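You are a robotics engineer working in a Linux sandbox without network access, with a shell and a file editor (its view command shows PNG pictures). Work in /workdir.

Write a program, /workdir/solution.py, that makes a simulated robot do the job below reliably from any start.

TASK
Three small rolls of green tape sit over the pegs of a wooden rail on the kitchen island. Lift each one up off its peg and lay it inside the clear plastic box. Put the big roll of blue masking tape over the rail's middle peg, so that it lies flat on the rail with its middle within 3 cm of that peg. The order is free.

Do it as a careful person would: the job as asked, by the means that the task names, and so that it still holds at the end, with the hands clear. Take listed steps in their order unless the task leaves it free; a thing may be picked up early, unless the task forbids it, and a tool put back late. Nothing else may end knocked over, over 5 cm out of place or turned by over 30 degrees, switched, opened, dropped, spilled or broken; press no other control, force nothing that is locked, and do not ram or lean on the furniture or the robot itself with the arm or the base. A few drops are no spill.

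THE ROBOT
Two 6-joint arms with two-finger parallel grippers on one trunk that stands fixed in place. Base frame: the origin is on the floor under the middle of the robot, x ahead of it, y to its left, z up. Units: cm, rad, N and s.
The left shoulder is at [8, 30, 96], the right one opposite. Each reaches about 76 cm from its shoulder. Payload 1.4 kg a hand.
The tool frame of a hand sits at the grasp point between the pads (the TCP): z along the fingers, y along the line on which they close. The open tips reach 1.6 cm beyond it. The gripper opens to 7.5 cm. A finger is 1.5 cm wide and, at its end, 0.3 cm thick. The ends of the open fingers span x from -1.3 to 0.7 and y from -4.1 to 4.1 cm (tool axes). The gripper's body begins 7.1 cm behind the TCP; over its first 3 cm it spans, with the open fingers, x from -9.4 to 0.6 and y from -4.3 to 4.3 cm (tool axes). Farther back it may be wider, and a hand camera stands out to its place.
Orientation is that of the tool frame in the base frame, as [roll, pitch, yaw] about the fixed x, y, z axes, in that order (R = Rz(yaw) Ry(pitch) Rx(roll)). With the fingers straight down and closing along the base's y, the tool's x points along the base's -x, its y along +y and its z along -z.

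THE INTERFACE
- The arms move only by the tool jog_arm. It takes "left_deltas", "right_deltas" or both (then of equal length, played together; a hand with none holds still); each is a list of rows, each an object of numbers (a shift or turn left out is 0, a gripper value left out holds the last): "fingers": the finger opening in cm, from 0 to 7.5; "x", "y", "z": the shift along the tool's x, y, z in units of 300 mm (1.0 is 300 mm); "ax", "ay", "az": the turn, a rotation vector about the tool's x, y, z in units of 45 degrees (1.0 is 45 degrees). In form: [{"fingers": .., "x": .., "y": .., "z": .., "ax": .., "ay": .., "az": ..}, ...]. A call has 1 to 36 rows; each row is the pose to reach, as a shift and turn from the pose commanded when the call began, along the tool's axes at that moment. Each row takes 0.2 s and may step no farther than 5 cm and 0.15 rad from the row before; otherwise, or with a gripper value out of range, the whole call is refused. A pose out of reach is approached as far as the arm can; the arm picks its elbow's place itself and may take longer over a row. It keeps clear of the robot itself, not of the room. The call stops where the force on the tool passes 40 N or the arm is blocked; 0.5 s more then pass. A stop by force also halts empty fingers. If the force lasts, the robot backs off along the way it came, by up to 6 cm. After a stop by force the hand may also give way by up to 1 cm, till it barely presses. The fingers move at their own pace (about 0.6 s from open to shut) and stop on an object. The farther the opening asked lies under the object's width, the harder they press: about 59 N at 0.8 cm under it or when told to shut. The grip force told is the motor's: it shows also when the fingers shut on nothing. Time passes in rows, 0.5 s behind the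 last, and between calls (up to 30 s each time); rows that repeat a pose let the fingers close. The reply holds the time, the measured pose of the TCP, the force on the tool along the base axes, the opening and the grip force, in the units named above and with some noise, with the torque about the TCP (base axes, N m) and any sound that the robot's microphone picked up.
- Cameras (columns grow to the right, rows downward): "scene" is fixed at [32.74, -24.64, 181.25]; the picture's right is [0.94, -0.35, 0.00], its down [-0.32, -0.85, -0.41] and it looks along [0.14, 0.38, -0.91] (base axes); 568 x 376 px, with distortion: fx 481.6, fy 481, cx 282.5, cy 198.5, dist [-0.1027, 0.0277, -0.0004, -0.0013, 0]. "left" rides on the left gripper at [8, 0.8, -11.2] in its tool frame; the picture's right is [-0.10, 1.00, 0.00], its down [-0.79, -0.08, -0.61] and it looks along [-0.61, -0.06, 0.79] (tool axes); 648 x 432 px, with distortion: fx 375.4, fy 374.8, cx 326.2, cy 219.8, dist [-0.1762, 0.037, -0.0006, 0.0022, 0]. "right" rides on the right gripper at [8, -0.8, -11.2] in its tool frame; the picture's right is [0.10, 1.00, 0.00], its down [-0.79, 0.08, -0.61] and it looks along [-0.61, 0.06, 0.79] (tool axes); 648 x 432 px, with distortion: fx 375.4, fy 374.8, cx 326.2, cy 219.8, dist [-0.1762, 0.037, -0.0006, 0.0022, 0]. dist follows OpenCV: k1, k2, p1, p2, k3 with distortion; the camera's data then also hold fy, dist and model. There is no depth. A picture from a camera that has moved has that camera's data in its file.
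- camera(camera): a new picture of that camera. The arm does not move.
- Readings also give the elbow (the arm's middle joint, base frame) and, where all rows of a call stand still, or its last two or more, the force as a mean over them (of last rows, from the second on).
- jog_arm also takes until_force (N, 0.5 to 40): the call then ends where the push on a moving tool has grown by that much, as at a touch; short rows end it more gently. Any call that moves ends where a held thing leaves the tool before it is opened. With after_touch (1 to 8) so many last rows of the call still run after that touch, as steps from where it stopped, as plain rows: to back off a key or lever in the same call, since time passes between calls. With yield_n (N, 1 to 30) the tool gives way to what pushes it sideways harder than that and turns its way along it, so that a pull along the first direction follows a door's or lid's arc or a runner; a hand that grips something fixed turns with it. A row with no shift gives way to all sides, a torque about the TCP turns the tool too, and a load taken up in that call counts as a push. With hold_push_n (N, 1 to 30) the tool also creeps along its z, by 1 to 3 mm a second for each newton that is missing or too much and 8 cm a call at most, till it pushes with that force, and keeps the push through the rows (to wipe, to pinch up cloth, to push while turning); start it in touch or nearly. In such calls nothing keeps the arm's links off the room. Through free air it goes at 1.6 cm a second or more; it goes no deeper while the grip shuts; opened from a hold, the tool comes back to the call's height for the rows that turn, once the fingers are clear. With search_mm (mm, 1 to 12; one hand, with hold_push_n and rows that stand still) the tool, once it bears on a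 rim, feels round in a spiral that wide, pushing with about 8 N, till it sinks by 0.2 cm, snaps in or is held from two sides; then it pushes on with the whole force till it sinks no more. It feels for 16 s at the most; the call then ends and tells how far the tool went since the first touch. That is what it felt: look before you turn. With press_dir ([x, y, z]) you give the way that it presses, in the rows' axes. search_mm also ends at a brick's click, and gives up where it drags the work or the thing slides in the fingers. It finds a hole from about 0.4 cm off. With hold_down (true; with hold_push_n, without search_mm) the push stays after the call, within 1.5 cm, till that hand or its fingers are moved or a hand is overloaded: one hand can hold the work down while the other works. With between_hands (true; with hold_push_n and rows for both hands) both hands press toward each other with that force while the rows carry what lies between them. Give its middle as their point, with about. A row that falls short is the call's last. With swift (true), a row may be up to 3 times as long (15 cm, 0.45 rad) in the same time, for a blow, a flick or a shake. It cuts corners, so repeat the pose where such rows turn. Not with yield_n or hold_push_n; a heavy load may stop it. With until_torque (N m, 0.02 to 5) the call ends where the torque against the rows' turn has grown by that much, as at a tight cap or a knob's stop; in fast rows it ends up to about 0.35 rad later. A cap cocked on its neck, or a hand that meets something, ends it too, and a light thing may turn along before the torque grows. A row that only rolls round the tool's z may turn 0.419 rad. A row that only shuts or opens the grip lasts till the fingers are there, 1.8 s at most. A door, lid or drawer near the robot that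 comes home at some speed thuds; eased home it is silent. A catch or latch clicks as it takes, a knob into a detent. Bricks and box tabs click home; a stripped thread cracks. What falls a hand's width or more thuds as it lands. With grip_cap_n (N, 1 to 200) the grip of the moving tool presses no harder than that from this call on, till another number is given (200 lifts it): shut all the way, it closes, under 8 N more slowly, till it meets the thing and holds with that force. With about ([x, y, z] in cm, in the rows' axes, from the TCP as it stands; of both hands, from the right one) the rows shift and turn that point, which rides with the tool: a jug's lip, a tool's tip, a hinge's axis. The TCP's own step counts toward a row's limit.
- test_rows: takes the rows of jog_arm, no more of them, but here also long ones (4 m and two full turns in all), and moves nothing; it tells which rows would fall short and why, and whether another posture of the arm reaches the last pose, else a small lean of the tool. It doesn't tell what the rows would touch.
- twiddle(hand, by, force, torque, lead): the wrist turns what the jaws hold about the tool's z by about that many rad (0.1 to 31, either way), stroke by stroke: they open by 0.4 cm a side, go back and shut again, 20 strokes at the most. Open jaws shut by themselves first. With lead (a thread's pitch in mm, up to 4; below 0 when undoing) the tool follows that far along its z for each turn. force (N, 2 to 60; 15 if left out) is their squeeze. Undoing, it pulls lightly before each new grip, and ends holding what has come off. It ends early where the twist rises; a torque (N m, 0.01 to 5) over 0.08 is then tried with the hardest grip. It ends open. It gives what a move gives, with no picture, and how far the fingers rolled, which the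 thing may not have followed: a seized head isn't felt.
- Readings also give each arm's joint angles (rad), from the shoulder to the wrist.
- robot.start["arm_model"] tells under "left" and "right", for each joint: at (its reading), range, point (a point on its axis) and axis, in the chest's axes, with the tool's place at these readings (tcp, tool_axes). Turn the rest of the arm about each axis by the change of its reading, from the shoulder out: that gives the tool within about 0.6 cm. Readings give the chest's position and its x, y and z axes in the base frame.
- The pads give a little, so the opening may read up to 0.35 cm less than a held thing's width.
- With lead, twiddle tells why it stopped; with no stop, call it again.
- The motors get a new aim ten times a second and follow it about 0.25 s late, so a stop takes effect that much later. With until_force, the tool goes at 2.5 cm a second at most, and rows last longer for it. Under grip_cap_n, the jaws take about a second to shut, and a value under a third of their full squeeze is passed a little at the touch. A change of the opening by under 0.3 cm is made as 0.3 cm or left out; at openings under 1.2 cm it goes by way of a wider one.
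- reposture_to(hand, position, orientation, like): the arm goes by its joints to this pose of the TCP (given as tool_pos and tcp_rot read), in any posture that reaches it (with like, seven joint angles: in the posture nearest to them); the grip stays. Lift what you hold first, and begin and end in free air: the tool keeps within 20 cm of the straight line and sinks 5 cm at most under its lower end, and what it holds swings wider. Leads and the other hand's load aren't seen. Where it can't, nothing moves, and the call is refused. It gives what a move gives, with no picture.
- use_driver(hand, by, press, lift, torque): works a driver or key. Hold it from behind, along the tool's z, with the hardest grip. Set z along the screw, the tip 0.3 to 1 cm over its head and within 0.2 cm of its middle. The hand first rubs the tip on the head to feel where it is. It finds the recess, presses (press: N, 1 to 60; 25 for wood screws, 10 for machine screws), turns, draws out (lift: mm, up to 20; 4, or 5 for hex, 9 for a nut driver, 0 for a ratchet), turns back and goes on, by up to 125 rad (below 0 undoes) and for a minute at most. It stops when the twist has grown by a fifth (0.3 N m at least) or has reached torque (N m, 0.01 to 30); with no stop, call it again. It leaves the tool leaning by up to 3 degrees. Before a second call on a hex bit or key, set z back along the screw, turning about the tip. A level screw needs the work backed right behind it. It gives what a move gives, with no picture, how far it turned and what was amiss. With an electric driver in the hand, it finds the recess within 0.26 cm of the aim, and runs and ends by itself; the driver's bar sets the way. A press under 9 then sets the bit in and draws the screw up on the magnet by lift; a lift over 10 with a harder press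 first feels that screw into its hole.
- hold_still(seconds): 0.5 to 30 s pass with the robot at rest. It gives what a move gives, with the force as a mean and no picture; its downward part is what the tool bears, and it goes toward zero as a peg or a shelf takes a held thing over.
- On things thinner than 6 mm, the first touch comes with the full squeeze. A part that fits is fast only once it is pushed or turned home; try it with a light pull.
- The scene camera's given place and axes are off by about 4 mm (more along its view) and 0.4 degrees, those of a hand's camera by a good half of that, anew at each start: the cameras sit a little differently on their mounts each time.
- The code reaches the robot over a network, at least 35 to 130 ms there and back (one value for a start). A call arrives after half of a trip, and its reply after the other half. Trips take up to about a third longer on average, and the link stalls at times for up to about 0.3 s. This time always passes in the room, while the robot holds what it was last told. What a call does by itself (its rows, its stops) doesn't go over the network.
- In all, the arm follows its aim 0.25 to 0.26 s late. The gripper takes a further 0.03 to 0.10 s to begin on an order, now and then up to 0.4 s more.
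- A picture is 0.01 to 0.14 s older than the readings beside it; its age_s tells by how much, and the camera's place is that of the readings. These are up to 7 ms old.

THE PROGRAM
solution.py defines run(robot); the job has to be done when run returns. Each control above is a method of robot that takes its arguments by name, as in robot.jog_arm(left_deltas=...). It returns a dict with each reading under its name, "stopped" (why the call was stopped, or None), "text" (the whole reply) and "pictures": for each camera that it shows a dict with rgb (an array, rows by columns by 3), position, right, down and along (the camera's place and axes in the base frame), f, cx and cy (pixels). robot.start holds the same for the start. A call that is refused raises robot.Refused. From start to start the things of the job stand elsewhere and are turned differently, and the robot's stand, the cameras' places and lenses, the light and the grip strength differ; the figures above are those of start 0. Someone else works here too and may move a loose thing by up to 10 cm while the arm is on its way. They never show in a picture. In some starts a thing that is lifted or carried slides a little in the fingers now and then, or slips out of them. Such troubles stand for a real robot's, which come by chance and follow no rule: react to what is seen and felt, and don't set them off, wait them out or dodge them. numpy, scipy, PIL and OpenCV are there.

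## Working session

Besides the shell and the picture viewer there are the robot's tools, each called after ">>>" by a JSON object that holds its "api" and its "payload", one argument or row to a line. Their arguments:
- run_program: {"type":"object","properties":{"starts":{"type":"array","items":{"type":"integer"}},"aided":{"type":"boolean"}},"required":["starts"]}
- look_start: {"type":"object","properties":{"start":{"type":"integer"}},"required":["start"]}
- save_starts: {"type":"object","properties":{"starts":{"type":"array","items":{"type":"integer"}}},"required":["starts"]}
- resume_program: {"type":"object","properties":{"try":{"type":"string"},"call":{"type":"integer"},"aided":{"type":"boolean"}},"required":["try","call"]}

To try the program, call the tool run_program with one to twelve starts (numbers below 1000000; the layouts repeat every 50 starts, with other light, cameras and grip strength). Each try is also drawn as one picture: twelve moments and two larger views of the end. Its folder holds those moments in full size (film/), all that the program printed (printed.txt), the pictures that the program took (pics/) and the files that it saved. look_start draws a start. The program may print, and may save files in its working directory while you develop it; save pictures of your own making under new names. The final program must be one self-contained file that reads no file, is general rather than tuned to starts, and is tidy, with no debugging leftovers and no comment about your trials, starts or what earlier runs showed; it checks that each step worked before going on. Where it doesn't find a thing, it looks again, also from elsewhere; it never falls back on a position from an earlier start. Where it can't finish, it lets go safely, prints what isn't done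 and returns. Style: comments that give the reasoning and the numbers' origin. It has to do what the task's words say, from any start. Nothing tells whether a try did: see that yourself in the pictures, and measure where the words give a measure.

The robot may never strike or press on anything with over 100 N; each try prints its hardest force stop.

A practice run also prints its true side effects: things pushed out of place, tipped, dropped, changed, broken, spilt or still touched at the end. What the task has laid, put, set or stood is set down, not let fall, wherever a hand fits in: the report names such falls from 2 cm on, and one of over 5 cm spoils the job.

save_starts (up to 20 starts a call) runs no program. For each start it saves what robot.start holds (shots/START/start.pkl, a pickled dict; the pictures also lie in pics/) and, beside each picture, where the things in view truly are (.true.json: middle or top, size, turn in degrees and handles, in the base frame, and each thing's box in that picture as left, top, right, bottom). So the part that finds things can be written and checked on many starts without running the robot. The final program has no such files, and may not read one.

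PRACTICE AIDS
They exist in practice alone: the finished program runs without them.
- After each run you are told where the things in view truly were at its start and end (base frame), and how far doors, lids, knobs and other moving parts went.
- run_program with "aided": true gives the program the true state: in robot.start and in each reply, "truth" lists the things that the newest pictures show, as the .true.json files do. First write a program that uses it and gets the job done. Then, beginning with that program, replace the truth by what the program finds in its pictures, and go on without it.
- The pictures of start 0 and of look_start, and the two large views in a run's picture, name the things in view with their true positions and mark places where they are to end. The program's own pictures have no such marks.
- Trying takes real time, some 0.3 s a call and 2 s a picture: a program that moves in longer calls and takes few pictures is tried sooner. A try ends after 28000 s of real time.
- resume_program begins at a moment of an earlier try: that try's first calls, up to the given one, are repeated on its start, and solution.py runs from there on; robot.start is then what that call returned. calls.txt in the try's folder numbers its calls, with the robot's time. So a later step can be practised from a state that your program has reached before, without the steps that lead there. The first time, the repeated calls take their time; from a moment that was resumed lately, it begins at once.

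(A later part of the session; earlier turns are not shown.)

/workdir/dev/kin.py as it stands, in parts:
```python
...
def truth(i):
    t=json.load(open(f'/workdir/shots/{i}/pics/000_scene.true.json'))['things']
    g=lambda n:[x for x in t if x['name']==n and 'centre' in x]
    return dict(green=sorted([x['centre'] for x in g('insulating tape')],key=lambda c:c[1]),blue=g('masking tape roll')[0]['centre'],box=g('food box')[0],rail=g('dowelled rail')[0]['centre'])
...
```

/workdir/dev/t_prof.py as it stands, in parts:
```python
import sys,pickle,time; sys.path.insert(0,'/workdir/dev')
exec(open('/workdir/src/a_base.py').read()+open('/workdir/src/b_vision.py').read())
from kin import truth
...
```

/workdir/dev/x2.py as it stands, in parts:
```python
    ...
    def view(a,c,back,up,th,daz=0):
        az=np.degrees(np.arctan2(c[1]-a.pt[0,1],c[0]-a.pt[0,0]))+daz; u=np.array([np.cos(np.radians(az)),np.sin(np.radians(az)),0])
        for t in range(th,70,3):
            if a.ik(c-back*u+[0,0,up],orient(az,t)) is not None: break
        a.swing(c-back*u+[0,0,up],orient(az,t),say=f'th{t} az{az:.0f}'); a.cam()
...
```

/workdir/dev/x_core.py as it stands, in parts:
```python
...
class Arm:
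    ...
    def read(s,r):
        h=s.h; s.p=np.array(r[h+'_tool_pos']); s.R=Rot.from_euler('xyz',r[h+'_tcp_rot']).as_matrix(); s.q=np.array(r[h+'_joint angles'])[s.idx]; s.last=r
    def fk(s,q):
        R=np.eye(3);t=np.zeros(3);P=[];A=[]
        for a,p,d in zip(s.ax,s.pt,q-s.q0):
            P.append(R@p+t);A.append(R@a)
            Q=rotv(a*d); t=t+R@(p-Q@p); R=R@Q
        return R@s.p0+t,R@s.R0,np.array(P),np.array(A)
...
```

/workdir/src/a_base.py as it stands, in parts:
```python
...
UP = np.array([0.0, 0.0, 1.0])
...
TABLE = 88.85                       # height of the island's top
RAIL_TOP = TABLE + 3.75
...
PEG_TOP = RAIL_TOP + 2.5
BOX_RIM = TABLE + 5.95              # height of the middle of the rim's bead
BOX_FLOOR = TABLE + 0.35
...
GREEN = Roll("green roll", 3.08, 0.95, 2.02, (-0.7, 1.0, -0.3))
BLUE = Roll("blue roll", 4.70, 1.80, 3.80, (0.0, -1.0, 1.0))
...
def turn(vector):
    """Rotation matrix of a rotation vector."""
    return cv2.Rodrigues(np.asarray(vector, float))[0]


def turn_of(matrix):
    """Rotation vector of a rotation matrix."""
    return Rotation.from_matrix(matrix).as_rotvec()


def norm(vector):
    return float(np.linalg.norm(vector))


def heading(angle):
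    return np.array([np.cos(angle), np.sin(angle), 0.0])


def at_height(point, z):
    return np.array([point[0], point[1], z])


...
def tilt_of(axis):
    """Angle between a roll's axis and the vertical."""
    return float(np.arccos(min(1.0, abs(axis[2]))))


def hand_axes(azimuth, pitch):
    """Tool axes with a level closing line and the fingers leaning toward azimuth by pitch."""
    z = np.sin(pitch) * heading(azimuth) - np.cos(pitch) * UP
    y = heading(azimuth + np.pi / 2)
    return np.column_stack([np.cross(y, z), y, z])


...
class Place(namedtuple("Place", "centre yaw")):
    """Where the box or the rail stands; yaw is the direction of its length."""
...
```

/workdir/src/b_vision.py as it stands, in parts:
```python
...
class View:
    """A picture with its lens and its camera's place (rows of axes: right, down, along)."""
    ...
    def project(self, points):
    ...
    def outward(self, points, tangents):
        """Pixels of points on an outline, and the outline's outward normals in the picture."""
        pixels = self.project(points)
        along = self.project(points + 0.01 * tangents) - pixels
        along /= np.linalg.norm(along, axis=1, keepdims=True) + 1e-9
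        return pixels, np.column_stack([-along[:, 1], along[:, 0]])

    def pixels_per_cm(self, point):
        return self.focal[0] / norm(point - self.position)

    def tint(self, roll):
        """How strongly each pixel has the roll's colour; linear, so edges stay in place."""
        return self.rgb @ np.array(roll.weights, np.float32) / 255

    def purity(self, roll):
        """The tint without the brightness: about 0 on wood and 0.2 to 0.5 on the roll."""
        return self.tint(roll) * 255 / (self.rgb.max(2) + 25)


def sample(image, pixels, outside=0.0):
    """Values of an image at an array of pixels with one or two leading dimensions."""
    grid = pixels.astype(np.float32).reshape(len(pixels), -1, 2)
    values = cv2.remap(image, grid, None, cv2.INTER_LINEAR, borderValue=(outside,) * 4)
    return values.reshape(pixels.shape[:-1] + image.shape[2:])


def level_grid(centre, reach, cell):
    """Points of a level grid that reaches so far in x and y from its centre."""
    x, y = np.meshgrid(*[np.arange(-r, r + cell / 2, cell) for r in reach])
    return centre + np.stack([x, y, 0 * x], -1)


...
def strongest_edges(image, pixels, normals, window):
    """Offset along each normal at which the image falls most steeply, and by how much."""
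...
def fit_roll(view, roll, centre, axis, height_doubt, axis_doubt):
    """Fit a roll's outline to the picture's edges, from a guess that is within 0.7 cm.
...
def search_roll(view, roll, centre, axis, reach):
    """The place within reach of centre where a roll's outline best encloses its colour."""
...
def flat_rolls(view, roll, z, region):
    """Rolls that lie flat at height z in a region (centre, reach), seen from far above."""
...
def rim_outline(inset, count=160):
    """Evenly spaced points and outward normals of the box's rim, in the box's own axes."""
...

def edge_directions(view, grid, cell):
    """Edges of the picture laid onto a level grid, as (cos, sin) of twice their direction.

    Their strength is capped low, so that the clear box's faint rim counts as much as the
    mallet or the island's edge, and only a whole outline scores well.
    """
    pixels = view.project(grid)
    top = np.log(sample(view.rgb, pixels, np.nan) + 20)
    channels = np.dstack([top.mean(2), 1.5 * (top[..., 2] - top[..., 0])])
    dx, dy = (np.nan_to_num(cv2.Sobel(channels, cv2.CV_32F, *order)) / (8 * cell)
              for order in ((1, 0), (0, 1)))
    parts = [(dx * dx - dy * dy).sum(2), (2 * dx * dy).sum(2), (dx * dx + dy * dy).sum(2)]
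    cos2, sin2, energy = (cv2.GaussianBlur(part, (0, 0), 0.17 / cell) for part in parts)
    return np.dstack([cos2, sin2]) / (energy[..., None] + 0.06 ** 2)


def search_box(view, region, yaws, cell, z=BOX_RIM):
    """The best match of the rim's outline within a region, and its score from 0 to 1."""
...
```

View /workdir/out/m.png

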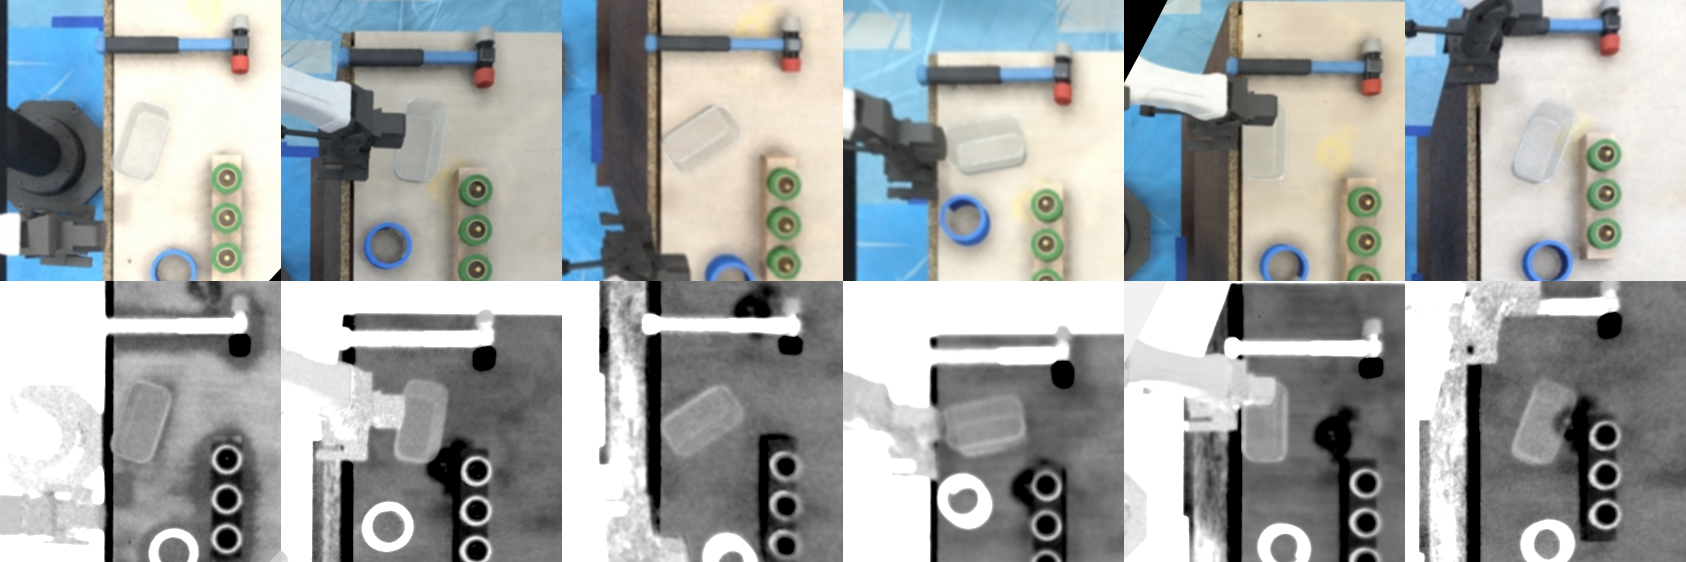

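```bash
cd /workdir; python3 - <<'E'
s=open('src/b_vision.py').read()
i=s.index('def edge_directions')
s=s[:i]+'''def search_box(view, region, yaws, cell):
    """The best match of the rim's outline within a region, and its score from 0 to 1.

    The clear plastic makes what lies behind it about 5 % bluer. The score is the share of the
    outline along which the blueness rises inward; far stronger edges belong to other things.
    """
    margin = 10.0
    grid = level_grid(at_height(region[0], BOX_RIM), np.add(region[1], margin), cell)
    blur = max(0.1, 0.4 * cell * view.pixels_per_cm(region[0]))
    top = sample(cv2.GaussianBlur(view.blueness(), (0, 0), blur), view.project(grid), np.nan)
    top = cv2.GaussianBlur(top, (0, 0), 0.17 / cell)
    slope = np.nan_to_num(np.dstack(np.gradient(top, cell)[::-1]))
    steep = np.linalg.norm(slope, axis=2, keepdims=True)
    field = (slope / np.hypot(steep, 0.025) / (1 + (steep / 0.25) ** 2)).astype(np.float32)
    points, normals = rim_outline(0.0)
    half = int(round(margin / cell))
    best = (-1.0, None)
    for yaw in yaws:
        rotation = turn(yaw * UP)
        cells = np.round(points @ rotation.T / cell).astype(int) + half
        template = np.zeros((2 * half + 1, 2 * half + 1, 2), np.float32)
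        np.add.at(template, (cells[:, 1], cells[:, 0]), -(normals @ rotation.T)[:, :2])
        _, score, _, (i, j) = cv2.minMaxLoc(cv2.matchTemplate(field, template, cv2.TM_CCORR))
        if score / len(points) > best[0]:
            best = (score / len(points), Place(grid[j + half, i + half], yaw))
    return best


def fit_box(view, box, height_doubt):
    """Fit the rim to the picture's edges, from a guess that is within 0.6 cm.

    Returns the place and the share of the whole rim that lies on an edge.
    """
    bead = 0.22                                          # radius of the rim's rounded bead
    scale = view.pixels_per_cm(box.centre)
    blueness = cv2.GaussianBlur(view.blueness(), (0, 0), max(0.5, 0.07 * scale))
    points, normals = rim_outline(bead)
    tangents = np.cross(UP, normals)
    state = np.zeros(4)                                  # shift and turn from the guess

    def place(s):
        return Place(box.centre + s[:3], box.yaw + s[3])

    def outline(s):
        axes = place(s).axes
        rim = place(s).centre + points @ axes.T
        pixels, out = view.outward(rim, tangents @ axes.T)
        depth = (rim - view.position) @ view.axes[2]
        return pixels + out * (bead * view.focal[0] / depth)[:, None], out

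    for reach in (0.7, 0.45, 0.3, 0.3):
        pixels, out = outline(state)
        offsets, falls = strongest_edges(blueness, pixels, out, max(2.0, round(reach * scale)))
        edges = pixels + offsets[:, None] * out
        free = sum(sample(view.dark, edges + step * out, 1.0) for step in (-4, 0, 4)) < 0.5
        good = free & (falls > 0.006) & (falls < 0.08)
        if good.sum() < 30:
            return box, 0.0

        def misfit(s):
            return ((outline(s)[0] - edges) * out).sum(1)[good] / max(0.6, 0.07 * scale)

        for _ in range(3):
            weight = 1 / np.sqrt(1 + (misfit(state) * 0.3 / reach) ** 2)
            state = least_squares(lambda s: np.r_[weight * misfit(s), s[:2], s[2] / height_doubt],
                                  state, max_nfev=4).x
    return place(state), float((np.abs(misfit(state)) < 1.5).sum() / len(points))


'''
s=s.replace('''        return self.tint(roll) * 255 / (self.rgb.max(2) + 25)
''','''        return self.tint(roll) * 255 / (self.rgb.max(2) + 25)

    def blueness(self):
        """Log ratio of blue to red, which light and shade leave alone."""
        return np.log((self.rgb[..., 2] + 20) / (self.rgb[..., 0] + 20))
''')
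open('src/b_vision.py','w').write(s)
E
cat > dev/t_scene.py <<'E'
import sys,pickle,time; sys.path.insert(0,'/workdir/dev')
exec(open('/workdir/src/a_base.py').read()+open('/workdir/src/b_vision.py').read())
from kin import truth
REG=(np.array([58,0,0.]),(30,56)); out=[]
for i in range(60):
    d=pickle.load(open(f'shots/{i}/start.pkl','rb')); t=truth(i); v=View(d['pictures']['scene']); t0=time.time()
    G=flat_rolls(v,GREEN,RAIL_TOP+.95,REG)
    e=np.array([min((g.centre-tg for tg in t['green']),key=norm)[:2] for g in G]); m=e.mean(0)
    s,b=search_box(v,REG,np.radians(np.arange(0,180,4)),0.25); b,sup=fit_box(v,b,0.01)
    far=max(search_box(v,(b.centre+[0,dy,0],(20,20)),np.radians(np.arange(0,180,4)),0.25)[0] for dy in (-27,27))
    eb=(b.centre-t['box']['centre'])[:2]-m; ey=(np.degrees(b.yaw)-t['box']['yaw']+90)%180-90
    out.append([i,s,far,sup,norm(eb),abs(ey)])
o=np.array(out); np.set_printoptions(suppress=True); print('score far support err yaw'); print(np.percentile(o[:,1:],[0,10,50,90,100],axis=0).round(2)); print(o[(o[:,1]<.55)|(o[:,4]>.35)].round(2))
tc=pickle.load(open('out/truecam.pkl','rb')); logs={r:pickle.load(open(r+'/log.pkl','rb')) for r in set(t['run'] for t in tc)}
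for t in tc:
    if t['k'] not in (47,49,51,19,21,23): continue
    log=logs[t['run']]; e=log[t['k']+1]; v=View(e[3]['pictures'][e[1]]); v.axes,v.position=t['cam']
    x=[x for x in log[0]['truth'] if x['name']=='food box' and 'centre' in x][0]; c=at_height(x['centre'],BOX_RIM); y=np.radians(x['yaw'])
    s,b=search_box(v,(c+[1,.5,0],(4,4)),y+np.radians(np.arange(-11,12,2)),0.15); b2,sup=fit_box(v,b,0.5); b3,_=fit_box(v,b,0.01)
    u=heading(np.arctan2(*(c-v.position)[1::-1])); F=np.array([u,np.cross(UP,u),UP])
    print(t['k'],'%.2f %.2f'%(s,sup),(F@(b.centre-c)).round(2),(F@(b2.centre-c)).round(2),(F@(b3.centre-c)).round(2),round(np.degrees(b2.yaw-y),1))
E
python3 dev/t_scene.py
```

```text
score far support err yaw
[[0.53 0.42 0.4  0.01 0.01]
 [0.76 0.44 0.63 0.07 0.06]
 [0.83 0.51 0.84 0.17 0.4 ]
 [0.86 0.57 0.98 0.32 0.97]
 [0.86 0.64 1.   0.52 1.68]]
[[18.    0.83  0.57  0.61  0.42  1.68]
 [19.    0.53  0.5   0.59  0.13  0.29]
 [21.    0.84  0.52  0.99  0.48  0.4 ]
 [55.    0.77  0.51  0.8   0.52  1.1 ]
 [56.    0.85  0.44  0.94  0.41  0.04]]
19 0.79 0.77 [-0.29 -0.04  0.  ] [-0.12 -0.12 -0.04] [-0.16 -0.13 -0.  ] 0.1
47 0.76 0.71 [-0.09  0.05  0.  ] [ 0.03  0.12 -0.14] [-0.08  0.12 -0.01] -0.2
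49 0.70 0.71 [0.12 0.1  0.  ] [-0.03  0.09 -0.08] [-0.08  0.1  -0.01] 0.0
51 0.54 0.53 [0.2  0.23 0.  ] [ 0.04  0.04 -0.1 ] [-0.03  0.11 -0.  ] -0.1
19 0.83 0.89 [-0.07  0.14  0.  ] [ 0.01 -0.   -0.14] [-0.09 -0.   -0.02] -0.2
21 0.82 0.88 [-0.18 -0.17  0.  ] [ 0.02 -0.02 -0.13] [-0.06 -0.02 -0.02] -0.3
23 0.54 0.69 [-0.17 -0.18  0.  ] [ 0.04 -0.01 -0.15] [-0.19 -0.   -0.02] -0.5
47 0.67 0.65 [-0.25 -0.19  0.  ] [-0.05  0.03 -0.11] [-0.15  0.01 -0.01] -0.3
49 0.70 0.68 [-0.26 -0.19  0.  ] [-0.1   0.03 -0.08] [-0.16  0.04 -0.01] -0.2
51 0.65 0.77 [ 0.04 -0.03  0.  ] [-0.01  0.02 -0.14] [-0.09  0.04 -0.02] -0.1
```

```bash
cd /workdir; sed -i 's/BOX_RIM = TABLE + 5.95 /BOX_RIM = TABLE + 5.85 /' src/a_base.py; cat > dev/t_tip.py <<'E'
import sys,pickle,time,types; sys.path.insert(0,'/workdir/dev')
exec(open('/workdir/src/a_base.py').read()+open('/workdir/src/b_vision.py').read())
import x_core
rows=[]
for run in ('runs/007_start0','runs/007_start20'):
    log=pickle.load(open(run+'/log.pkl','rb')); A={h:x_core.Arm(types.SimpleNamespace(start=log[0]),h) for h in('left','right')}
    er=[]
    for e in log[1:]:
        if e[0]=='cam' and e[1]!='scene': p,R,q=e[2]; pp,RR,_,_=A[e[1]].fk(q); er.append(np.r_[pp-p,np.degrees(turn_of(RR@R.T))])
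    print(np.abs(er).max(0).round(2))
    r=[]
    for k in (3,31):
        e=log[k+1]; v=View(e[3]['pictures'][e[1]]); p,R,q=e[2]; print(((v.position-p)@R).round(2))
        for s in (-1,1):
            c=v.project(p+R@[0.6,s*3.75,1.6]); M=np.array([[8,0,160-8*c[0]],[0,8,100-8*c[1]]]); im=cv2.warpAffine(e[3]['pictures'][e[1]]['rgb'][...,::-1],M,(320,320),flags=cv2.INTER_CUBIC)
            for P,col in (([0.6,s*3.75,1.6],(0,0,255)),([0.6,s*4.05,1.6],(0,255,0)),([-.6,s*3.75,1.6],(255,0,0)),([0.6,s*3.75,0],(0,255,255))):
                u=M@np.r_[v.project(p+R@P),1]; cv2.circle(im,tuple(u.astype(int)),3,col,-1)
            r.append(im)
    rows.append(np.hstack(r))
cv2.imwrite('out/m.png',np.vstack(rows))
E
python3 dev/t_tip.py
```

```text
[0.06 0.05 0.09 0.13 0.1  0.15]
[  7.86   0.88 -11.1 ]
[  7.87  -0.75 -11.2 ]
[0.07 0.09 0.08 0.13 0.11 0.17]
[  8.04   0.71 -11.22]
[  8.    -0.82 -11.22]
```

View /workdir/out/m.png

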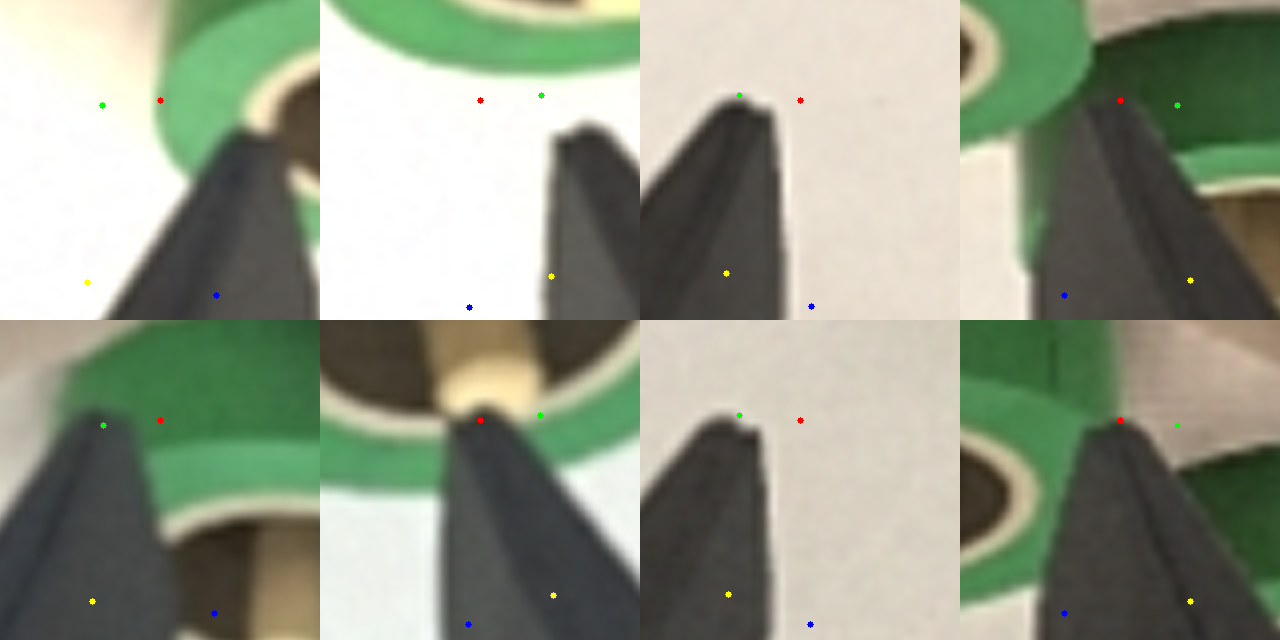

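```bash
cd /workdir; cat >> src/b_vision.py <<'E'
# ---------------------------------------------------------------- finding the fingertips

def camera_offset(view, tcp, axes):
    """How far the hand's camera sits from its given place (tool axes), and the fit's support.

    It is found from the outline of the fully open fingertips, whose true place is known.
    """
    points, tangents = [], []
    for side in (1, -1):
        # The end of the pad, the finger's top, and its outer flank, which thickens backward.
        corners = np.array([[-0.5, 3.75, 1.6], [0.6, 3.75, 1.6], [0.6, 4.0, 1.6], [0.6, 4.2, 0.0]])
        corners[:, 1] *= side
        for a, b, count in zip(corners, corners[1:], (8, 3, 8)):
            points.append(a + np.outer(np.linspace(0.2, 0.85, count), b - a))
            tangents.append(np.tile(side * (a - b), (count, 1)))
    points, tangents = tcp + np.vstack(points) @ axes.T, np.vstack(tangents) @ axes.T
    darkness = -np.minimum(view.rgb.max(2), 170) / 255
    _, normals = view.outward(points, tangents)
    across = np.arange(-0.9, 0.91, 0.075)
    shifts = np.stack(np.meshgrid(across, across, across[::3]), -1).reshape(-1, 3) @ view.axes
    pixels = view.project(points + shifts[:, None])
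    contrast = sample(darkness, pixels - 2 * normals) - sample(darkness, pixels + 2 * normals)
    shift = shifts[np.argmax(np.minimum(contrast, 0.15).mean(1))]
    pixels = view.project(points + shift)
    offsets, falls = strongest_edges(darkness, pixels, normals, 3)
    edges = pixels + offsets[:, None] * normals

    def misfit(s):
        return ((view.project(points + s) - edges) * normals).sum(1) * (falls > 0.06)

    shift = least_squares(lambda s: np.r_[misfit(s), s], shift, loss="cauchy").x
    return -shift @ axes, float(((np.abs(misfit(shift)) < 1.2) & (falls > 0.06)).mean())


E
cat > dev/t_tip.py <<'E'
import sys,pickle,time,types; sys.path.insert(0,'/workdir/dev')
exec(open('/workdir/src/a_base.py').read()+open('/workdir/src/b_vision.py').read())
for run in ('runs/007_start0','runs/007_start20'):
    log=pickle.load(open(run+'/log.pkl','rb'))
    for h in ('left','right'):
        o=np.array([np.r_[camera_offset(View(e[3]['pictures'][h]),*e[2][:2])] for e in log[1:] if e[0]=='cam' and e[1]==h])
        g=o[o[:,3]>.8]; print(h,len(g),len(o),np.median(g,0).round(2),g.std(0).round(3),o[:,3].round(1))
E
python3 dev/t_tip.py
```

```text
left 10 13 [ 0.31 -0.44 -0.2   0.97] [0.066 0.015 0.02  0.05 ] [0.9 1.  1.  0.9 1.  0.8 1.  1.  0.7 0.7 1.  0.9 0.8]
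right 10 18 [ 0.01  0.19 -0.11  0.92] [0.015 0.019 0.026 0.029] [0.6 0.9 0.9 0.6 0.8 0.7 0.8 0.9 0.9 0.9 0.9 0.9 0.9 0.9 0.8 0.8 0.7 0.8]
left 13 13 [-0.12  0.17  0.07  0.97] [0.023 0.027 0.034 0.043] [0.9 0.8 1.  0.9 1.  1.  1.  1.  1.  0.9 0.9 1.  0.9]
right 12 18 [-0.04  0.16  0.13  0.92] [0.032 0.018 0.03  0.047] [0.8 0.9 0.9 0.9 0.9 0.8 0.8 1.  1.  0.9 0.9 0.7 0.9 0.8 0.7 0.7 0.7 0.7]
```

```bash
cd /workdir; cat > src/c_arm.py <<'E'
# ---------------------------------------------------------------- the arms

class Trouble(Exception):
    """A step did not work out; the caller may look again and retry."""


class Arm:
    """One arm, moved and read in the scene camera's frame.

    The readings' error behaves like fixed offsets of the six joints. These, and the shift of
    the scene camera's frame, are estimated from the rolls that the hand's camera sees.
    """

    OPEN = 7.5

    def __init__(self, robot, side):
        self.robot, self.side = robot, side
        model = robot.start["arm_model"][side]
        chest = np.array(robot.start["chest position"])
        self.real = [i for i, axis in enumerate(model["axis"]) if norm(axis) > 0.5]
        self.zero = np.array(model["at"])[self.real]
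        self.pivots = np.array(model["point"])[self.real] + chest
        self.hinges = np.array([np.divide(model["axis"][i], norm(model["axis"][i])) for i in self.real])
        u, _, vt = np.linalg.svd(np.array(model["tool_axes"]).T)
        self.tool = (np.array(model["tcp"]) + chest, u @ vt)
        # Plans stay off the joints' ends, which leaves room for corrections. The elbow (third
        # joint) is straight at 0.2 rad, where the arm can't correct its reach at all.
        self.limits = np.array(model["range"])[self.real] + [0.07, -0.07]
        self.limits[2, 0] = 0.6
        self.error = np.zeros(9)                        # six joint offsets, then the shift
        self.doubt = np.diag(np.r_[[0.02] * 3, [0.05] * 3, 0.8, 0.8, 0.3] ** 2)
        self.mount, self.mount_support = np.zeros(3), 0.0
        self.read(robot.start)
        self.command = self.reading

    # ---- kinematics

    def chain(self, joints):
        """Tool place, tool axes, and the joints' pivots and hinges at these joint angles."""
        rotation, shift, pivots, hinges = np.eye(3), np.zeros(3), [], []
        for hinge, pivot, angle in zip(self.hinges, self.pivots, joints - self.zero):
            pivots.append(rotation @ pivot + shift)
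            hinges.append(rotation @ hinge)
            step = turn(hinge * angle)
            shift = shift + rotation @ (pivot - step @ pivot)
            rotation = rotation @ step
        return rotation @ self.tool[0] + shift, rotation @ self.tool[1], np.array(pivots), np.array(hinges)

    def bearing(self, point):
        """Direction of a point from the shoulder."""
        return float(np.arctan2(*(point - self.pivots[0])[1::-1]))

    def solve(self, tcp, axes, slack=False):
        """Joint readings that truly put the tool at this pose, or None if it is out of reach."""
        limits = self.limits.copy()
        if slack:
            limits += [-0.05, 0.05]
            limits[2, 0] = 0.35
        joints = np.array([self.bearing(tcp) * self.hinges[0, 2], 0.7, 1.0, 0.9, np.pi / 2, 0.0])
        last = np.inf
        for _ in range(40):
            at, rotation, pivots, hinges = self.chain(joints + self.error[:6])
            # A turn is weighed as the way of a point 20 cm out.
            miss = np.r_[tcp - self.error[6:] - at, 20 * cv2.Rodrigues(axes @ rotation.T)[0].ravel()]
            if norm(miss) < 0.03:
                return joints
            if abs(last - norm(miss)) < 0.002:
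                break
            last = norm(miss)
            jacobian = np.vstack([np.cross(hinges, at - pivots).T, 20 * hinges.T])
            step = np.linalg.solve(jacobian.T @ jacobian + 0.3 * np.eye(6), jacobian.T @ miss)
            joints = np.clip(joints + step * min(1, 0.4 / np.abs(step).max()), *limits.T)
        return None

    def correction(self, joints):
        """Rotation and shift that take what is read at these joint angles to what is true."""
        read_at, read_axes = self.chain(joints)[:2]
        true_at, true_axes = self.chain(joints + self.error[:6])[:2]
        rotation = true_axes @ read_axes.T
        return rotation, true_at + self.error[6:] - rotation @ read_at

    def read(self, reply):
        self.reading = (np.array(reply[f"{self.side}_tool_pos"], float),
                        Rotation.from_euler("xyz", reply[f"{self.side}_tcp_rot"]).as_matrix())
        self.joints = np.array(reply[f"{self.side}_joint angles"])[self.real]
        self.gap = reply[f"{self.side}_finger_gap"]
        self.force = np.array(reply[f"{self.side}_contact_force"])
        self.update_pose()

    def update_pose(self):
        rotation, shift = self.correction(self.joints)
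        self.tcp, self.axes = rotation @ self.reading[0] + shift, rotation @ self.reading[1]

    # ---- seeing

    def look(self):
        """A picture of the hand's camera, with the camera's best known place."""
        view = View(self.robot.camera(camera=self.side)["pictures"][self.side])
        if self.gap > self.OPEN - 0.1 and self.mount_support < 0.9:
            offset, support = camera_offset(view, *self.reading)
            if support > max(self.mount_support, 0.6):
                self.mount, self.mount_support = offset, support
        view.given = (view.position + self.reading[1] @ self.mount, view.axes)
        self.place_camera(view)
        return view

    def place_camera(self, view):
        rotation, shift = self.correction(self.joints)
        view.position, view.axes = rotation @ view.given[0] + shift, view.given[1] @ rotation.T

    def learn(self, view, pairs):
        """Refine the arm's error from (sighting, known centre) pairs of rolls that lie flat.

        This is a Kalman update. The view is put at its new place, and the sightings' centres
        are returned as they now appear.
        """
        _, _, pivots, hinges = self.chain(self.joints + self.error[:6])
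        rows, misses, spreads = [], [], []
        for seen, known in pairs:
            rows += [np.c_[np.cross(hinges, seen.centre - pivots).T, np.eye(3)],
                     np.c_[np.cross(hinges, seen.axis).T, np.zeros((3, 3))][:2]]
            misses += [known - seen.centre, -seen.axis[:2]]
            spreads += [0.15, 0.15, 0.05, 0.008, 0.008]
        rows = np.vstack(rows)
        noise = np.diag(np.square(spreads))
        gain = self.doubt @ rows.T @ np.linalg.inv(rows @ self.doubt @ rows.T + noise)
        self.error += gain @ np.concatenate(misses)
        self.doubt -= gain @ rows @ self.doubt
        in_camera = [view.axes @ (seen.centre - view.position) for seen, _ in pairs]
        self.place_camera(view)
        self.update_pose()
        return [view.position + point @ view.axes for point in in_camera]

    # ---- moving

    def play(self, poses, fingers=None, **options):
        """Run through poses given as readings; returns whether it got to the last one."""
        origin, axes = self.command
        rows = []
        for at, rotation in poses:
            values = np.r_[(at - origin) @ axes / 30, turn_of(axes.T @ rotation) / (np.pi / 4)]
            row = dict(zip(("x", "y", "z", "ax", "ay", "az"), values.tolist()))
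            rows.append(row if fingers is None else dict(row, fingers=float(fingers)))
        before = self.joints
        reply = self.robot.jog_arm(**{f"{self.side}_deltas": rows}, **options)
        self.read(reply)
        # Play and sag change with the posture: by about 1 degree and 3 mm over a long move.
        way = min(1.0, norm(self.joints - before))
        self.doubt += np.diag(np.r_[[0.003] * 3, [0.012] * 3, 0.2, 0.2, 0.2] ** 2) * way
        arrived = not reply["stopped"] and "out of reach" not in reply["text"]
        self.command = poses[-1] if arrived else self.reading
        note("   ", self.side[0], len(rows), "at", self.tcp, "lag", self.reading[0] - poses[-1][0], "F", self.force, "gap", self.gap, reply["stopped"] or "", "" if arrived else "SHORT")  # DBG
        return arrived

    def shift_to(self, tcp, axes=None, step=2.0, **options):
        """Move straight by what the tool still lacks to this pose.

        The way is added to the present command, so joint friction makes the move fall short
        rather than overshoot, and calling again closes in on the pose.
        """
        rotation = self.correction(self.joints)[0]
        way = (tcp - self.tcp) @ rotation
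        swing = np.zeros(3) if axes is None else turn_of(self.axes.T @ axes)
        count = int(np.clip(np.ceil(max(norm(way) / step, norm(swing) / 0.08)), 1, 35))
        origin, start = self.command
        shares = np.r_[np.arange(1, count + 1) / count, 1.0]
        return self.play([(origin + way * s, start @ turn(swing * s)) for s in shares], **options)

    def settle(self, tcp, axes, within=0.15, tries=4, **options):
        """Close in on a pose; stops pushing where something holds the tool back."""
        for _ in range(tries):
            if norm(tcp - self.tcp) < within and norm(turn_of(self.axes.T @ axes)) < 0.025:
                return True
            if not self.shift_to(tcp, axes, **options):
                break
            # Friction alone holds the tool back by 1.5 cm at most.
            if norm(self.command[0] - self.reading[0]) > 1.8:
                break
        return norm(tcp - self.tcp) < within

    def swing_to(self, joints, **options):
        """Go to these joint readings, all joints together, so that none can meet its end."""
        at, axes = self.chain(self.joints)[:2]
        lead, lead_turn = self.command[0] - at, turn_of(self.command[1] @ axes.T)
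        for count in range(2, 120):
            poses = [self.command]
            for share in np.arange(1, count + 1) / count:
                share += 0.6 * (3 * share ** 2 - 2 * share ** 3 - share)    # gentle at both ends
                at, axes = self.chain(self.joints + (joints - self.joints) * share)[:2]
                poses.append((at + lead * (1 - share), turn(lead_turn * (1 - share)) @ axes))
            if all(norm(a[0] - b[0]) < 4.0 and norm(turn_of(a[1].T @ b[1])) < 0.13
                   for a, b in zip(poses, poses[1:])):
                break
        poses = poses[1:] + poses[-1:]
        return all(self.play(poses[i:i + 36], **options) for i in range(0, len(poses), 36))

    def set_fingers(self, gap, rows=5, **options):
        """Open or shut the fingers; they need up to a second to begin and get there."""
        self.play([self.command] * rows, fingers=gap, **options)


E
cat > dev/dbg.py <<'E'
import pickle as _pk
np.set_printoptions(precision=2, suppress=True, linewidth=200)
_LOG=[]; _F=open('notes.txt','w')
def note(*a):
    print(*[('%.2f'%x if isinstance(x,(float,np.floating)) else x) for x in a],file=_F,flush=True)
class _Spy:
    def __init__(s,r): s.r=r; s.start=r.start; s.Refused=r.Refused; s.n=0; s.truth=r.start.get('truth')
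    def __getattr__(s,n):
        f=getattr(s.r,n)
        def g(**k):
            o=f(**k); s.n+=1
            if n=='camera':
                note('    pic',k['camera'],'call',s.n)
                if 'truth' in o: s.truth=o['truth']
            else:
                for l in o['text'].split('\n'):
                    if not (l.startswith(('left_','right_','chest','t:')) or 'joints allow' in l): note('    !!',l)
            _LOG.append((n,{a:b for a,b in k.items()},o)); return o
        return g
def tell(robot,names=('insulating tape','food box','masking tape roll')):
    if robot.truth: note('  TRUTH',*[f"{x['name'][:4]} {x['centre']} y{x['yaw']:.0f} t{x['tilt']} |" for x in robot.truth if x['name'] in names and 'centre' in x])
_run=run
def run(robot):
    try: _run(_Spy(robot))
    finally: _pk.dump([robot.start]+_LOG,open('log.pkl','wb'))
E
cat > dev/x3.py <<'E'
def lean(arm,point,az,least,offset=np.zeros(3)):
    for p in np.arange(least,np.radians(70),np.radians(1.5)):
        ax=hand_axes(az,p); j=arm.solve(point-ax@offset,ax)
        if j is not None: return p,ax,j
    raise Trouble('no reach')
PAD=np.array([0.0,0,0.9])
def sight(arm,rolls,reach):
    v=arm.look(); pairs=[];ids=[]
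    for i,(roll,c) in enumerate(rolls):
        u=v.project(c)
        if not(20<u[0]<630 and 0<u[1]<330): continue
        s=fit_roll(v,roll,search_roll(v,roll,c,UP,reach),UP,1.,0.08)
        note('   seen',i,s.centre-c,s.axis,s.support)
        if s.support>.55: pairs.append((s,c)); ids.append(i)
    cs=arm.learn(v,pairs) if pairs else []
    note('   err',np.degrees(arm.error[:6]),arm.error[6:],'mount',arm.mount)
    return v,dict(zip(ids,cs))
def run(robot):
    A={h:Arm(robot,h) for h in('left','right')}
    for a in A.values(): a.shift_to(at_height(a.tcp,102),step=3.5)
    REG=(np.array([58,0,0.]),(30,56))
    v=View(robot.camera(camera='scene')['pictures']['scene']); tell(robot)
    G=sorted([g.centre for g in flat_rolls(v,GREEN,RAIL_TOP+.95,REG)],key=lambda c:c[1]); B=flat_rolls(v,BLUE,TABLE+1.8,REG)[0].centre
    box=fit_box(v,search_box(v,REG,np.radians(np.arange(0,180,4)),0.25)[1],.01)[0]; note(G,B,box)
    a=A['left']
    for n in range(3):
        note('ROLL',n)
        c=G.pop(); rolls=[(GREEN,c)]+[(GREEN,g) for g in G]+[(BLUE,B)]
        az=a.bearing(c); p,ax,_=lean(a,c+2*UP,az,np.radians(25),PAD); note('pitch',np.degrees(p),np.degrees(az))
        a.swing_to(lean(a,c-7*heading(az)+8*UP,az,np.radians(20))[2],fingers=7.5)
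        c=sight(a,rolls,3.6)[1][0]
        def goal(c): return c+0.2*UP-ax@PAD
        pre=goal(c)-ax[:,2]*2+2.2*UP
        a.shift_to(pre,ax); a.settle(pre,ax,0.3)
        c=sight(a,rolls,1.2)[1][0]
        a.settle(goal(c),ax,0.15,step=1.)
        c=sight(a,rolls,1.2)[1][0]; note('  miss',(goal(c)-a.tcp)@hand_axes(az,0))
        a.set_fingers(0,7,grip_cap_n=40)
        _,ax2,_=lean(a,c+4.5*UP,az,p,PAD); held=(c-a.tcp)@a.axes; hax=UP@a.axes
        a.shift_to(c+4.5*UP-ax2@held,ax2,step=1.)
        v=a.look(); s=fit_roll(v,GREEN,search_roll(v,GREEN,a.tcp+a.axes@held,a.axes@hax,1.2),a.axes@hax,1,.1)
        note('  held was',held,hax); held=(s.centre-a.tcp)@a.axes; hax=s.axis@a.axes; note('  held',held,hax,s.support)
        az0=a.bearing(box.centre); beta=np.radians(BETA[n])
        az=min((box.yaw+np.pi/2+s*beta+k*np.pi for s in(1,-1) for k in range(-3,3)),key=lambda x:abs(x-az0))
        tgt=lambda box: box.centre+heading(box.yaw)*(3.4,-3.4,0)[n]
        p,ax,_=lean(a,at_height(tgt(box),95),az,np.radians(20),held); note('place pitch',np.degrees(p),np.degrees(az),np.degrees(az0),'tilt',np.degrees(tilt_of(ax@hax)))
        a.swing_to(lean(a,at_height(box.centre,103)-4*heading(az),az,p,held)[2])
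        v=a.look(); sc,b=search_box(v,(box.centre,(3,3)),box.yaw+np.radians(np.arange(-10,11,2)),.15); b,sup=fit_box(v,b,.5); note('  box',sc,sup,b.centre-box.centre,np.degrees(b.yaw-box.yaw))
        t=tilt_of(ax@hax); low=3.08*np.sin(t)+.95*np.cos(t); dz=b.centre[2]-BOX_RIM
        _,axh,_=lean(a,at_height(tgt(b),99),az,p,held)
        top=at_height(tgt(b),BOX_RIM+dz+low+.7)-axh@held
        a.shift_to(top,axh); a.settle(top,axh,.2)
        v=a.look(); sc,b2=search_box(v,(b.centre,(1.5,1.5)),b.yaw+np.radians(np.arange(-4,5,2)),.15); b2,sup=fit_box(v,b2,.5); note('  box',sc,sup,b2.centre-b.centre,np.degrees(b2.yaw-b.yaw))
        fl=BOX_FLOOR+dz+(1.9 if n==2 else 0)
        for z in (fl+low+3,fl+low+1.5,fl+low+.5,fl+low-.3):
            a.shift_to(at_height(tgt(b),z)-ax@held,ax,step=.7); note('  roll lowest',(a.tcp+a.axes@held)[2]-low-fl)
            robot.camera(camera='scene'); tell(robot)
        a.look()
        a.set_fingers(6.9); robot.camera(camera='scene'); tell(robot)
        a.shift_to(top+2*UP,axh,step=1.)
        a.swing_to(lean(a,at_height(box.centre,103)-6*heading(az),az,p,held)[2]); a.look()
        a.swing_to(lean(a,np.array([32,30,104.]),0,.3)[2]); v=View(robot.camera(camera='scene')['pictures']['scene']); tell(robot)
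        box=fit_box(v,search_box(v,(box.centre,(5,5)),box.yaw+np.radians(np.arange(-30,31,3)),0.25)[1],.01)[0]
E
(cat src/a_base.py src/b_vision.py src/c_arm.py dev/x3.py; echo "BETA=(35,35,35)"; cat dev/dbg.py) > solution.py
```

```text
(no output)
```

>>> {"api": "run_program", "payload": {
  "starts": [13],
  "aided": true
}}

```text
start 13: the program crashed; ended at 84 s after 70 calls; force stops 0; side effects: food box was pushed out of place; food box is still touched; picture: runs/008_start13/film.png
truly, at the start (base frame, cm): insulating tape middle [62.0, 27.8, 93.5], turned -90.0 degrees; food box top [46.1, 3.8, 89.2], turned -43.0 degrees; insulating tape middle [62.0, 11.8, 93.5], turned -90.0 degrees; insulating tape middle [62.0, 19.8, 93.5], turned -90.0 degrees; masking tape roll middle [48.9, 29.2, 90.6], turned -50.0 degrees; dowelled rail middle [62.0, 19.8, 90.7], turned -90.0 degrees; food box middle [46.1, 3.8, 91.8], turned -43.0 degrees; dowel 1 middle [62.0, 27.8, 93.8], slid to 0.0 (shut -0.1, open 1.5); soft-face mallet middle [50.5, -16.7, 90.6], turned 0.0 degrees; dowel 2 middle [62.0, 19.8, 93.8], slid to 0.0 (shut -0.1, open 1.5); dowel 3 middle [62.0, 11.8, 93.8], slid to 0.0 (shut -0.1, open 1.5)
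truly, at the end (base frame, cm): insulating tape middle [54.4, 19.3, 97.7], turned -98.0 degrees; insulating tape middle [62.0, 11.8, 93.5], turned -90.0 degrees; insulating tape middle [56.0, 13.8, 99.2], turned -95.0 degrees; masking tape roll middle [48.9, 29.2, 90.6], turned -50.0 degrees; dowelled rail middle [62.0, 19.8, 90.7], turned -90.0 degrees; food box middle [54.7, 17.0, 99.6], turned -75.0 degrees; dowel 3 middle [62.0, 11.8, 93.8], slid to 0.0 (shut -0.1, open 1.5); dowel 2 middle [62.0, 19.8, 93.8], slid to 0.0 (shut -0.1, open 1.5); dowel 1 middle [62.0, 27.8, 93.8], slid to 0.0 (shut -0.1, open 1.5); soft-face mallet middle [50.5, -16.7, 90.6], turned 0.0 degrees
truly, parts that move: dowel 1 slides from -1 (shut) to 15 (open) mm: 0 at the start, 0 to 0 on the way, 0 at the end; dowel 2 slides from -1 (shut) to 15 (open) mm: 0 at the start, 0 to 0 on the way, 0 at the end; dowel 3 slides from -1 (shut) to 15 (open) mm: 0 at the start, 0 to 0 on the way, 0 at the end
Traceback (most recent call last):
  File "solution.py", line 685, in run
    try: _run(_Spy(robot))
         ~~~~^^^^^^^^^^^^^
  File "solution.py", line 628, in run
    c=sight(a,rolls,3.6)[1][0]
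      ~~~~~~~~~~~~~~~~~~~~~^^^
KeyError: 0
```

```bash
cd /workdir; grep -v '    pic' runs/008_start13/notes.txt | sed 's/insu \[62.0[^|]*| *//g; s/mask[^|]*| *//g' | cut -c1-175 | head -88
```

```text
    l 5 at [ 30.42  29.86 101.61] lag [-0.17 -0.07 -0.39] F [-1.8 -0.4 -2. ] gap 7.50  
    r 5 at [ 30.2  -30.26 101.89] lag [-0.11  0.   -0.11] F [-1.8 -0.5 -1.8] gap 7.50  
  TRUTH food [46.1, 3.8, 91.8] y-43 t0 |
[array([61.54, 12.71, 93.55]), array([61.51, 20.64, 93.55]), array([61.49, 28.59, 93.55])] [48.5  29.95 90.65] Place(centre=array([45.7,  4.6, 94.7]), yaw=np.float64(2.3885986
ROLL 0
pitch 29.50 -1.44
    l 9 at [ 54.4   28.92 101.87] lag [-0.09  0.15  0.32] F [-6.5  0.9 -3. ] gap 7.50  
   seen 0 [ 0.66 -1.18 -0.27] [-0.    0.04  1.  ] 0.99
   seen 1 [ 0.75 -1.41  0.35] [0.   0.04 1.  ] 0.95
   seen 2 [ 0.68 -1.27  0.06] [-0.    0.04  1.  ] 0.98
   err [-0.21 -0.39 -0.1   0.62  1.81 -1.32] [-0.38  0.19  0.02] mount [-0.04 -0.    0.36]
    l 5 at [60.03 28.84 98.55] lag [-0.17  0.33  0.33] F [-5.9  0.3 -2.3] gap 7.50  
   seen 0 [0.05 0.13 0.16] [0. 0. 1.] 0.95
   seen 1 [ 0.12 -0.12  0.15] [0.   0.01 1.  ] 0.77
   seen 2 [0.03 0.07 0.18] [0.   0.01 1.  ] 0.93
   err [-0.14 -0.16 -0.25  0.44  1.89 -1.49] [-0.53  0.2  -0.01] mount [-0.09 -0.02  0.39]
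    l 6 at [61.27 28.51 94.53] lag [0.01 0.28 0.29] F [ 6.9 -0.7  3.3] gap 7.50  
    l 2 at [61.17 28.59 94.51] lag [0.13 0.15 0.27] F [5.1 0.  2.6] gap 7.50  
    l 2 at [61.17 28.63 94.53] lag [0.24 0.06 0.24] F [ 3.2 -0.5  1.5] gap 7.50  
   seen 0 [0.06 0.41 0.11] [ 0. -0.  1.] 0.94
   seen 2 [0.07 0.31 0.11] [0. 0. 1.] 0.96
   err [ 0.1  -0.13 -0.14  0.33  1.91 -1.31] [-0.59  0.19 -0.04] mount [-0.09 -0.02  0.39]
  miss [ 0.07  0.38 -0.11]
    l 7 at [61.12 28.35 94.42] lag [0.25 0.04 0.24] F [ 5.5 -0.7  2.6] gap 6.09  
    l 6 at [60.72 28.41 97.46] lag [-0.09 -0.08 -1.17] F [ 1.4 -0.2 -0.9] gap 6.09  
  held was [0.11 0.4  0.93] [-0.49 -0.   -0.87]
  held [0.08 0.01 0.9 ] [-0.5   0.   -0.87] 1.00
place pitch 20.00 11.86 -32.61 tilt 9.85
    l 12 at [ 41.57   3.59 102.97] lag [ 0.09 -0.11 -0.88] F [ 1.7 -0.6 -1.2] gap 6.09  
  box 0.58 0.68 [-0.03  0.04 -0.16] -0.12
    l 5 at [42.69  6.77 97.76] lag [-0.03 -0.09 -0.52] F [ 3.6 -3.1  1.1] gap 6.09  
    l 2 at [42.86  6.94 97.72] lag [-0.13 -0.07 -0.37] F [ 1.9 -2.3  0.9] gap 6.09  
  box 0.58 0.66 [ 0.18  0.12 -0.04] 0.26
    l 6 at [42.97  6.82 94.23] lag [-0.1  -0.04 -0.52] F [ 4.4 -4.1  1.3] gap 6.09  
  roll lowest 2.85
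  TRUTH insu [43.5, 5.9, 93.3] y-77 t9 | food [46.1, 3.8, 91.8] y-43 t0 |
    l 3 at [43.08  6.66 93.29] lag [ 0.03 -0.25 -0.1 ] F [-0.2 -0.3  0.4] gap 6.09  
  roll lowest 1.92
  TRUTH insu [43.7, 5.9, 92.4] y-77 t9 | food [46.1, 3.8, 91.8] y-43 t0 |
    l 4 at [43.28  6.72 92.94] lag [ 0.36 -0.4   0.98] F [ 3.6 -3.2  3.8] gap 6.09  
  roll lowest 1.57
  TRUTH insu [43.8, 5.8, 92.1] y-77 t8 | food [46.0, 3.9, 91.8] y-43 t0 |
    l 4 at [43.32  6.67 92.82] lag [ 0.74 -0.58  2.72] F [-0.3 -1.3  7.8] gap 6.09  
  roll lowest 1.45
  TRUTH insu [43.9, 5.8, 92.1] y-77 t8 | food [46.0, 3.9, 91.8] y-43 t0 |
    l 5 at [43.46  6.54 92.2 ] lag [ 0.88 -0.71  2.1 ] F [ 0.6 -1.4  6.7] gap 6.88  
  TRUTH insu [43.7, 5.9, 90.2] y-81 t1 | food [45.3, 4.2, 91.9] y-54 t1 |
    l 9 at [42.1   7.86 97.66] lag [-0.08 -0.04  0.18] F [-9.6  5.2 -4. ] gap 6.89  
    l 4 at [ 39.48   3.36 103.92] lag [-0.06  0.06  0.07] F [-3.6  3.9 -4.6] gap 6.89  
    l 11 at [ 32.03  29.96 103.96] lag [ 0.03 -0.05 -0.05] F [ 2.2 -0.7  0.9] gap 6.89  
  TRUTH insu [43.2, 6.3, 90.1] y-82 t0 | food [44.7, 4.6, 91.8] y-55 t0 |
ROLL 1
pitch 32.50 -9.56
    l 10 at [ 54.56  21.9  101.86] lag [-0.04  0.09  0.31] F [-7.3  0.8 -3.6] gap 7.49  
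   seen 0 [-0.01 -0.2  -0.18] [-0.  0.  1.] 0.97
   seen 1 [-0.05 -0.32 -0.18] [0. 0. 1.] 0.93
   err [ 0.04 -0.19 -0.18  0.4   2.05 -1.12] [-0.58  0.32  0.08] mount [-0.09 -0.02  0.39]
    l 5 at [60.06 20.9  98.19] lag [0.04 0.18 0.07] F [ 9.9 -1.5  3.7] gap 7.49  
   seen 0 [0.01 0.07 0.17] [-0.  0.  1.] 0.92
   seen 1 [ 0.01 -0.04  0.18] [-0.  0.  1.] 0.92
   err [ 0.05 -0.01 -0.23  0.4   2.12 -1.15] [-0.62  0.3   0.05] mount [-0.09 -0.02  0.39]
    l 5 at [60.93 20.73 94.79] lag [-0.04  0.27  0.34] F [-7.8  2.5 -3. ] gap 7.49  
    l 2 at [61.14 20.7  94.39] lag [0.08 0.19 0.21] F [ 4.1 -0.8  3.2] gap 7.49  
    l 2 at [61.14 20.75 94.4 ] lag [0.2  0.15 0.1 ] F [ 6.4 -0.2  3.6] gap 7.49  
    l 2 at [60.82 20.78 94.56] lag [-0.    0.13  0.14] F [-2.3 -0.4 -0.7] gap 7.49  
   seen 0 [0.08 0.21 0.01] [0. 0. 1.] 0.97
   seen 1 [ 0.11  0.08 -0.  ] [0. 0. 1.] 0.96
   err [ 0.16 -0.01 -0.15  0.28  2.12 -1.14] [-0.68  0.3   0.08] mount [-0.09 -0.02  0.39]
  miss [-0.26  0.2   0.04]
    l 7 at [60.75 20.58 94.76] lag [-0.    0.04  0.34] F [-6.3  1.7  0.2] gap 6.00  
    l 6 at [60.59 20.7  97.78] lag [-0.12 -0.03 -1.08] F [13.8 -1.7  3.7] gap 6.00  
  held was [0.02 0.3  1.4 ] [-0.53 -0.   -0.85]
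  held [0.09 0.02 1.34] [-0.54  0.   -0.84] 1.00
place pitch 20.00 0.30 -32.70 tilt 12.54
    l 10 at [ 40.12   5.33 103.58] lag [ 0.22 -0.05 -0.71] F [ 4.6 -2.4  1.2] gap 6.00  
  box 0.52 0.59 [-0.15  0.06 -0.11] -0.16
    l 6 at [45.14  2.6  99.3 ] lag [-0.16  0.02  0.43] F [-0.2  1.5  0.3] gap 5.93  
    l 2 at [45.53  2.65 97.98] lag [-0.21  0.03  0.26] F [-0.8  0.8  0.4] gap 5.93  
  box 0.38 0.49 [0.15 0.2  0.05] -0.23
    l 6 at [45.76  2.49 95.28] lag [-0.1  -0.05  0.59] F [-3.5  0.7  0.1] gap 5.93  
  roll lowest 3.30
  TRUTH insu [43.2, 6.3, 90.1] y-82 t0 | insu [46.6, 1.4, 94.0] y-77 t12 | food [44.7, 4.6, 91.8] y-55 t0 |
    l 4 at [45.8   2.56 93.23] lag [ 0.03 -0.09  0.34] F [ 0.7 -1.5  1.4] gap 5.93  
  roll lowest 1.25
  TRUTH insu [43.2, 6.0, 90.1] y-83 t0 | insu [46.7, 1.6, 91.9] y-77 t12 | food [44.7, 4.2, 91.8] y-57 t0 |
    l 3 at [45.9   2.55 93.2 ] lag [ 0.24 -0.19  1.06] F [ 4.2 -3.3  4.9] gap 5.93  
  roll lowest 1.22
  TRUTH insu [43.3, 6.0, 90.2] y-83 t0 | insu [46.8, 1.5, 91.9] y-77 t11 | food [44.7, 4.2, 91.8] y-57 t0 |
```

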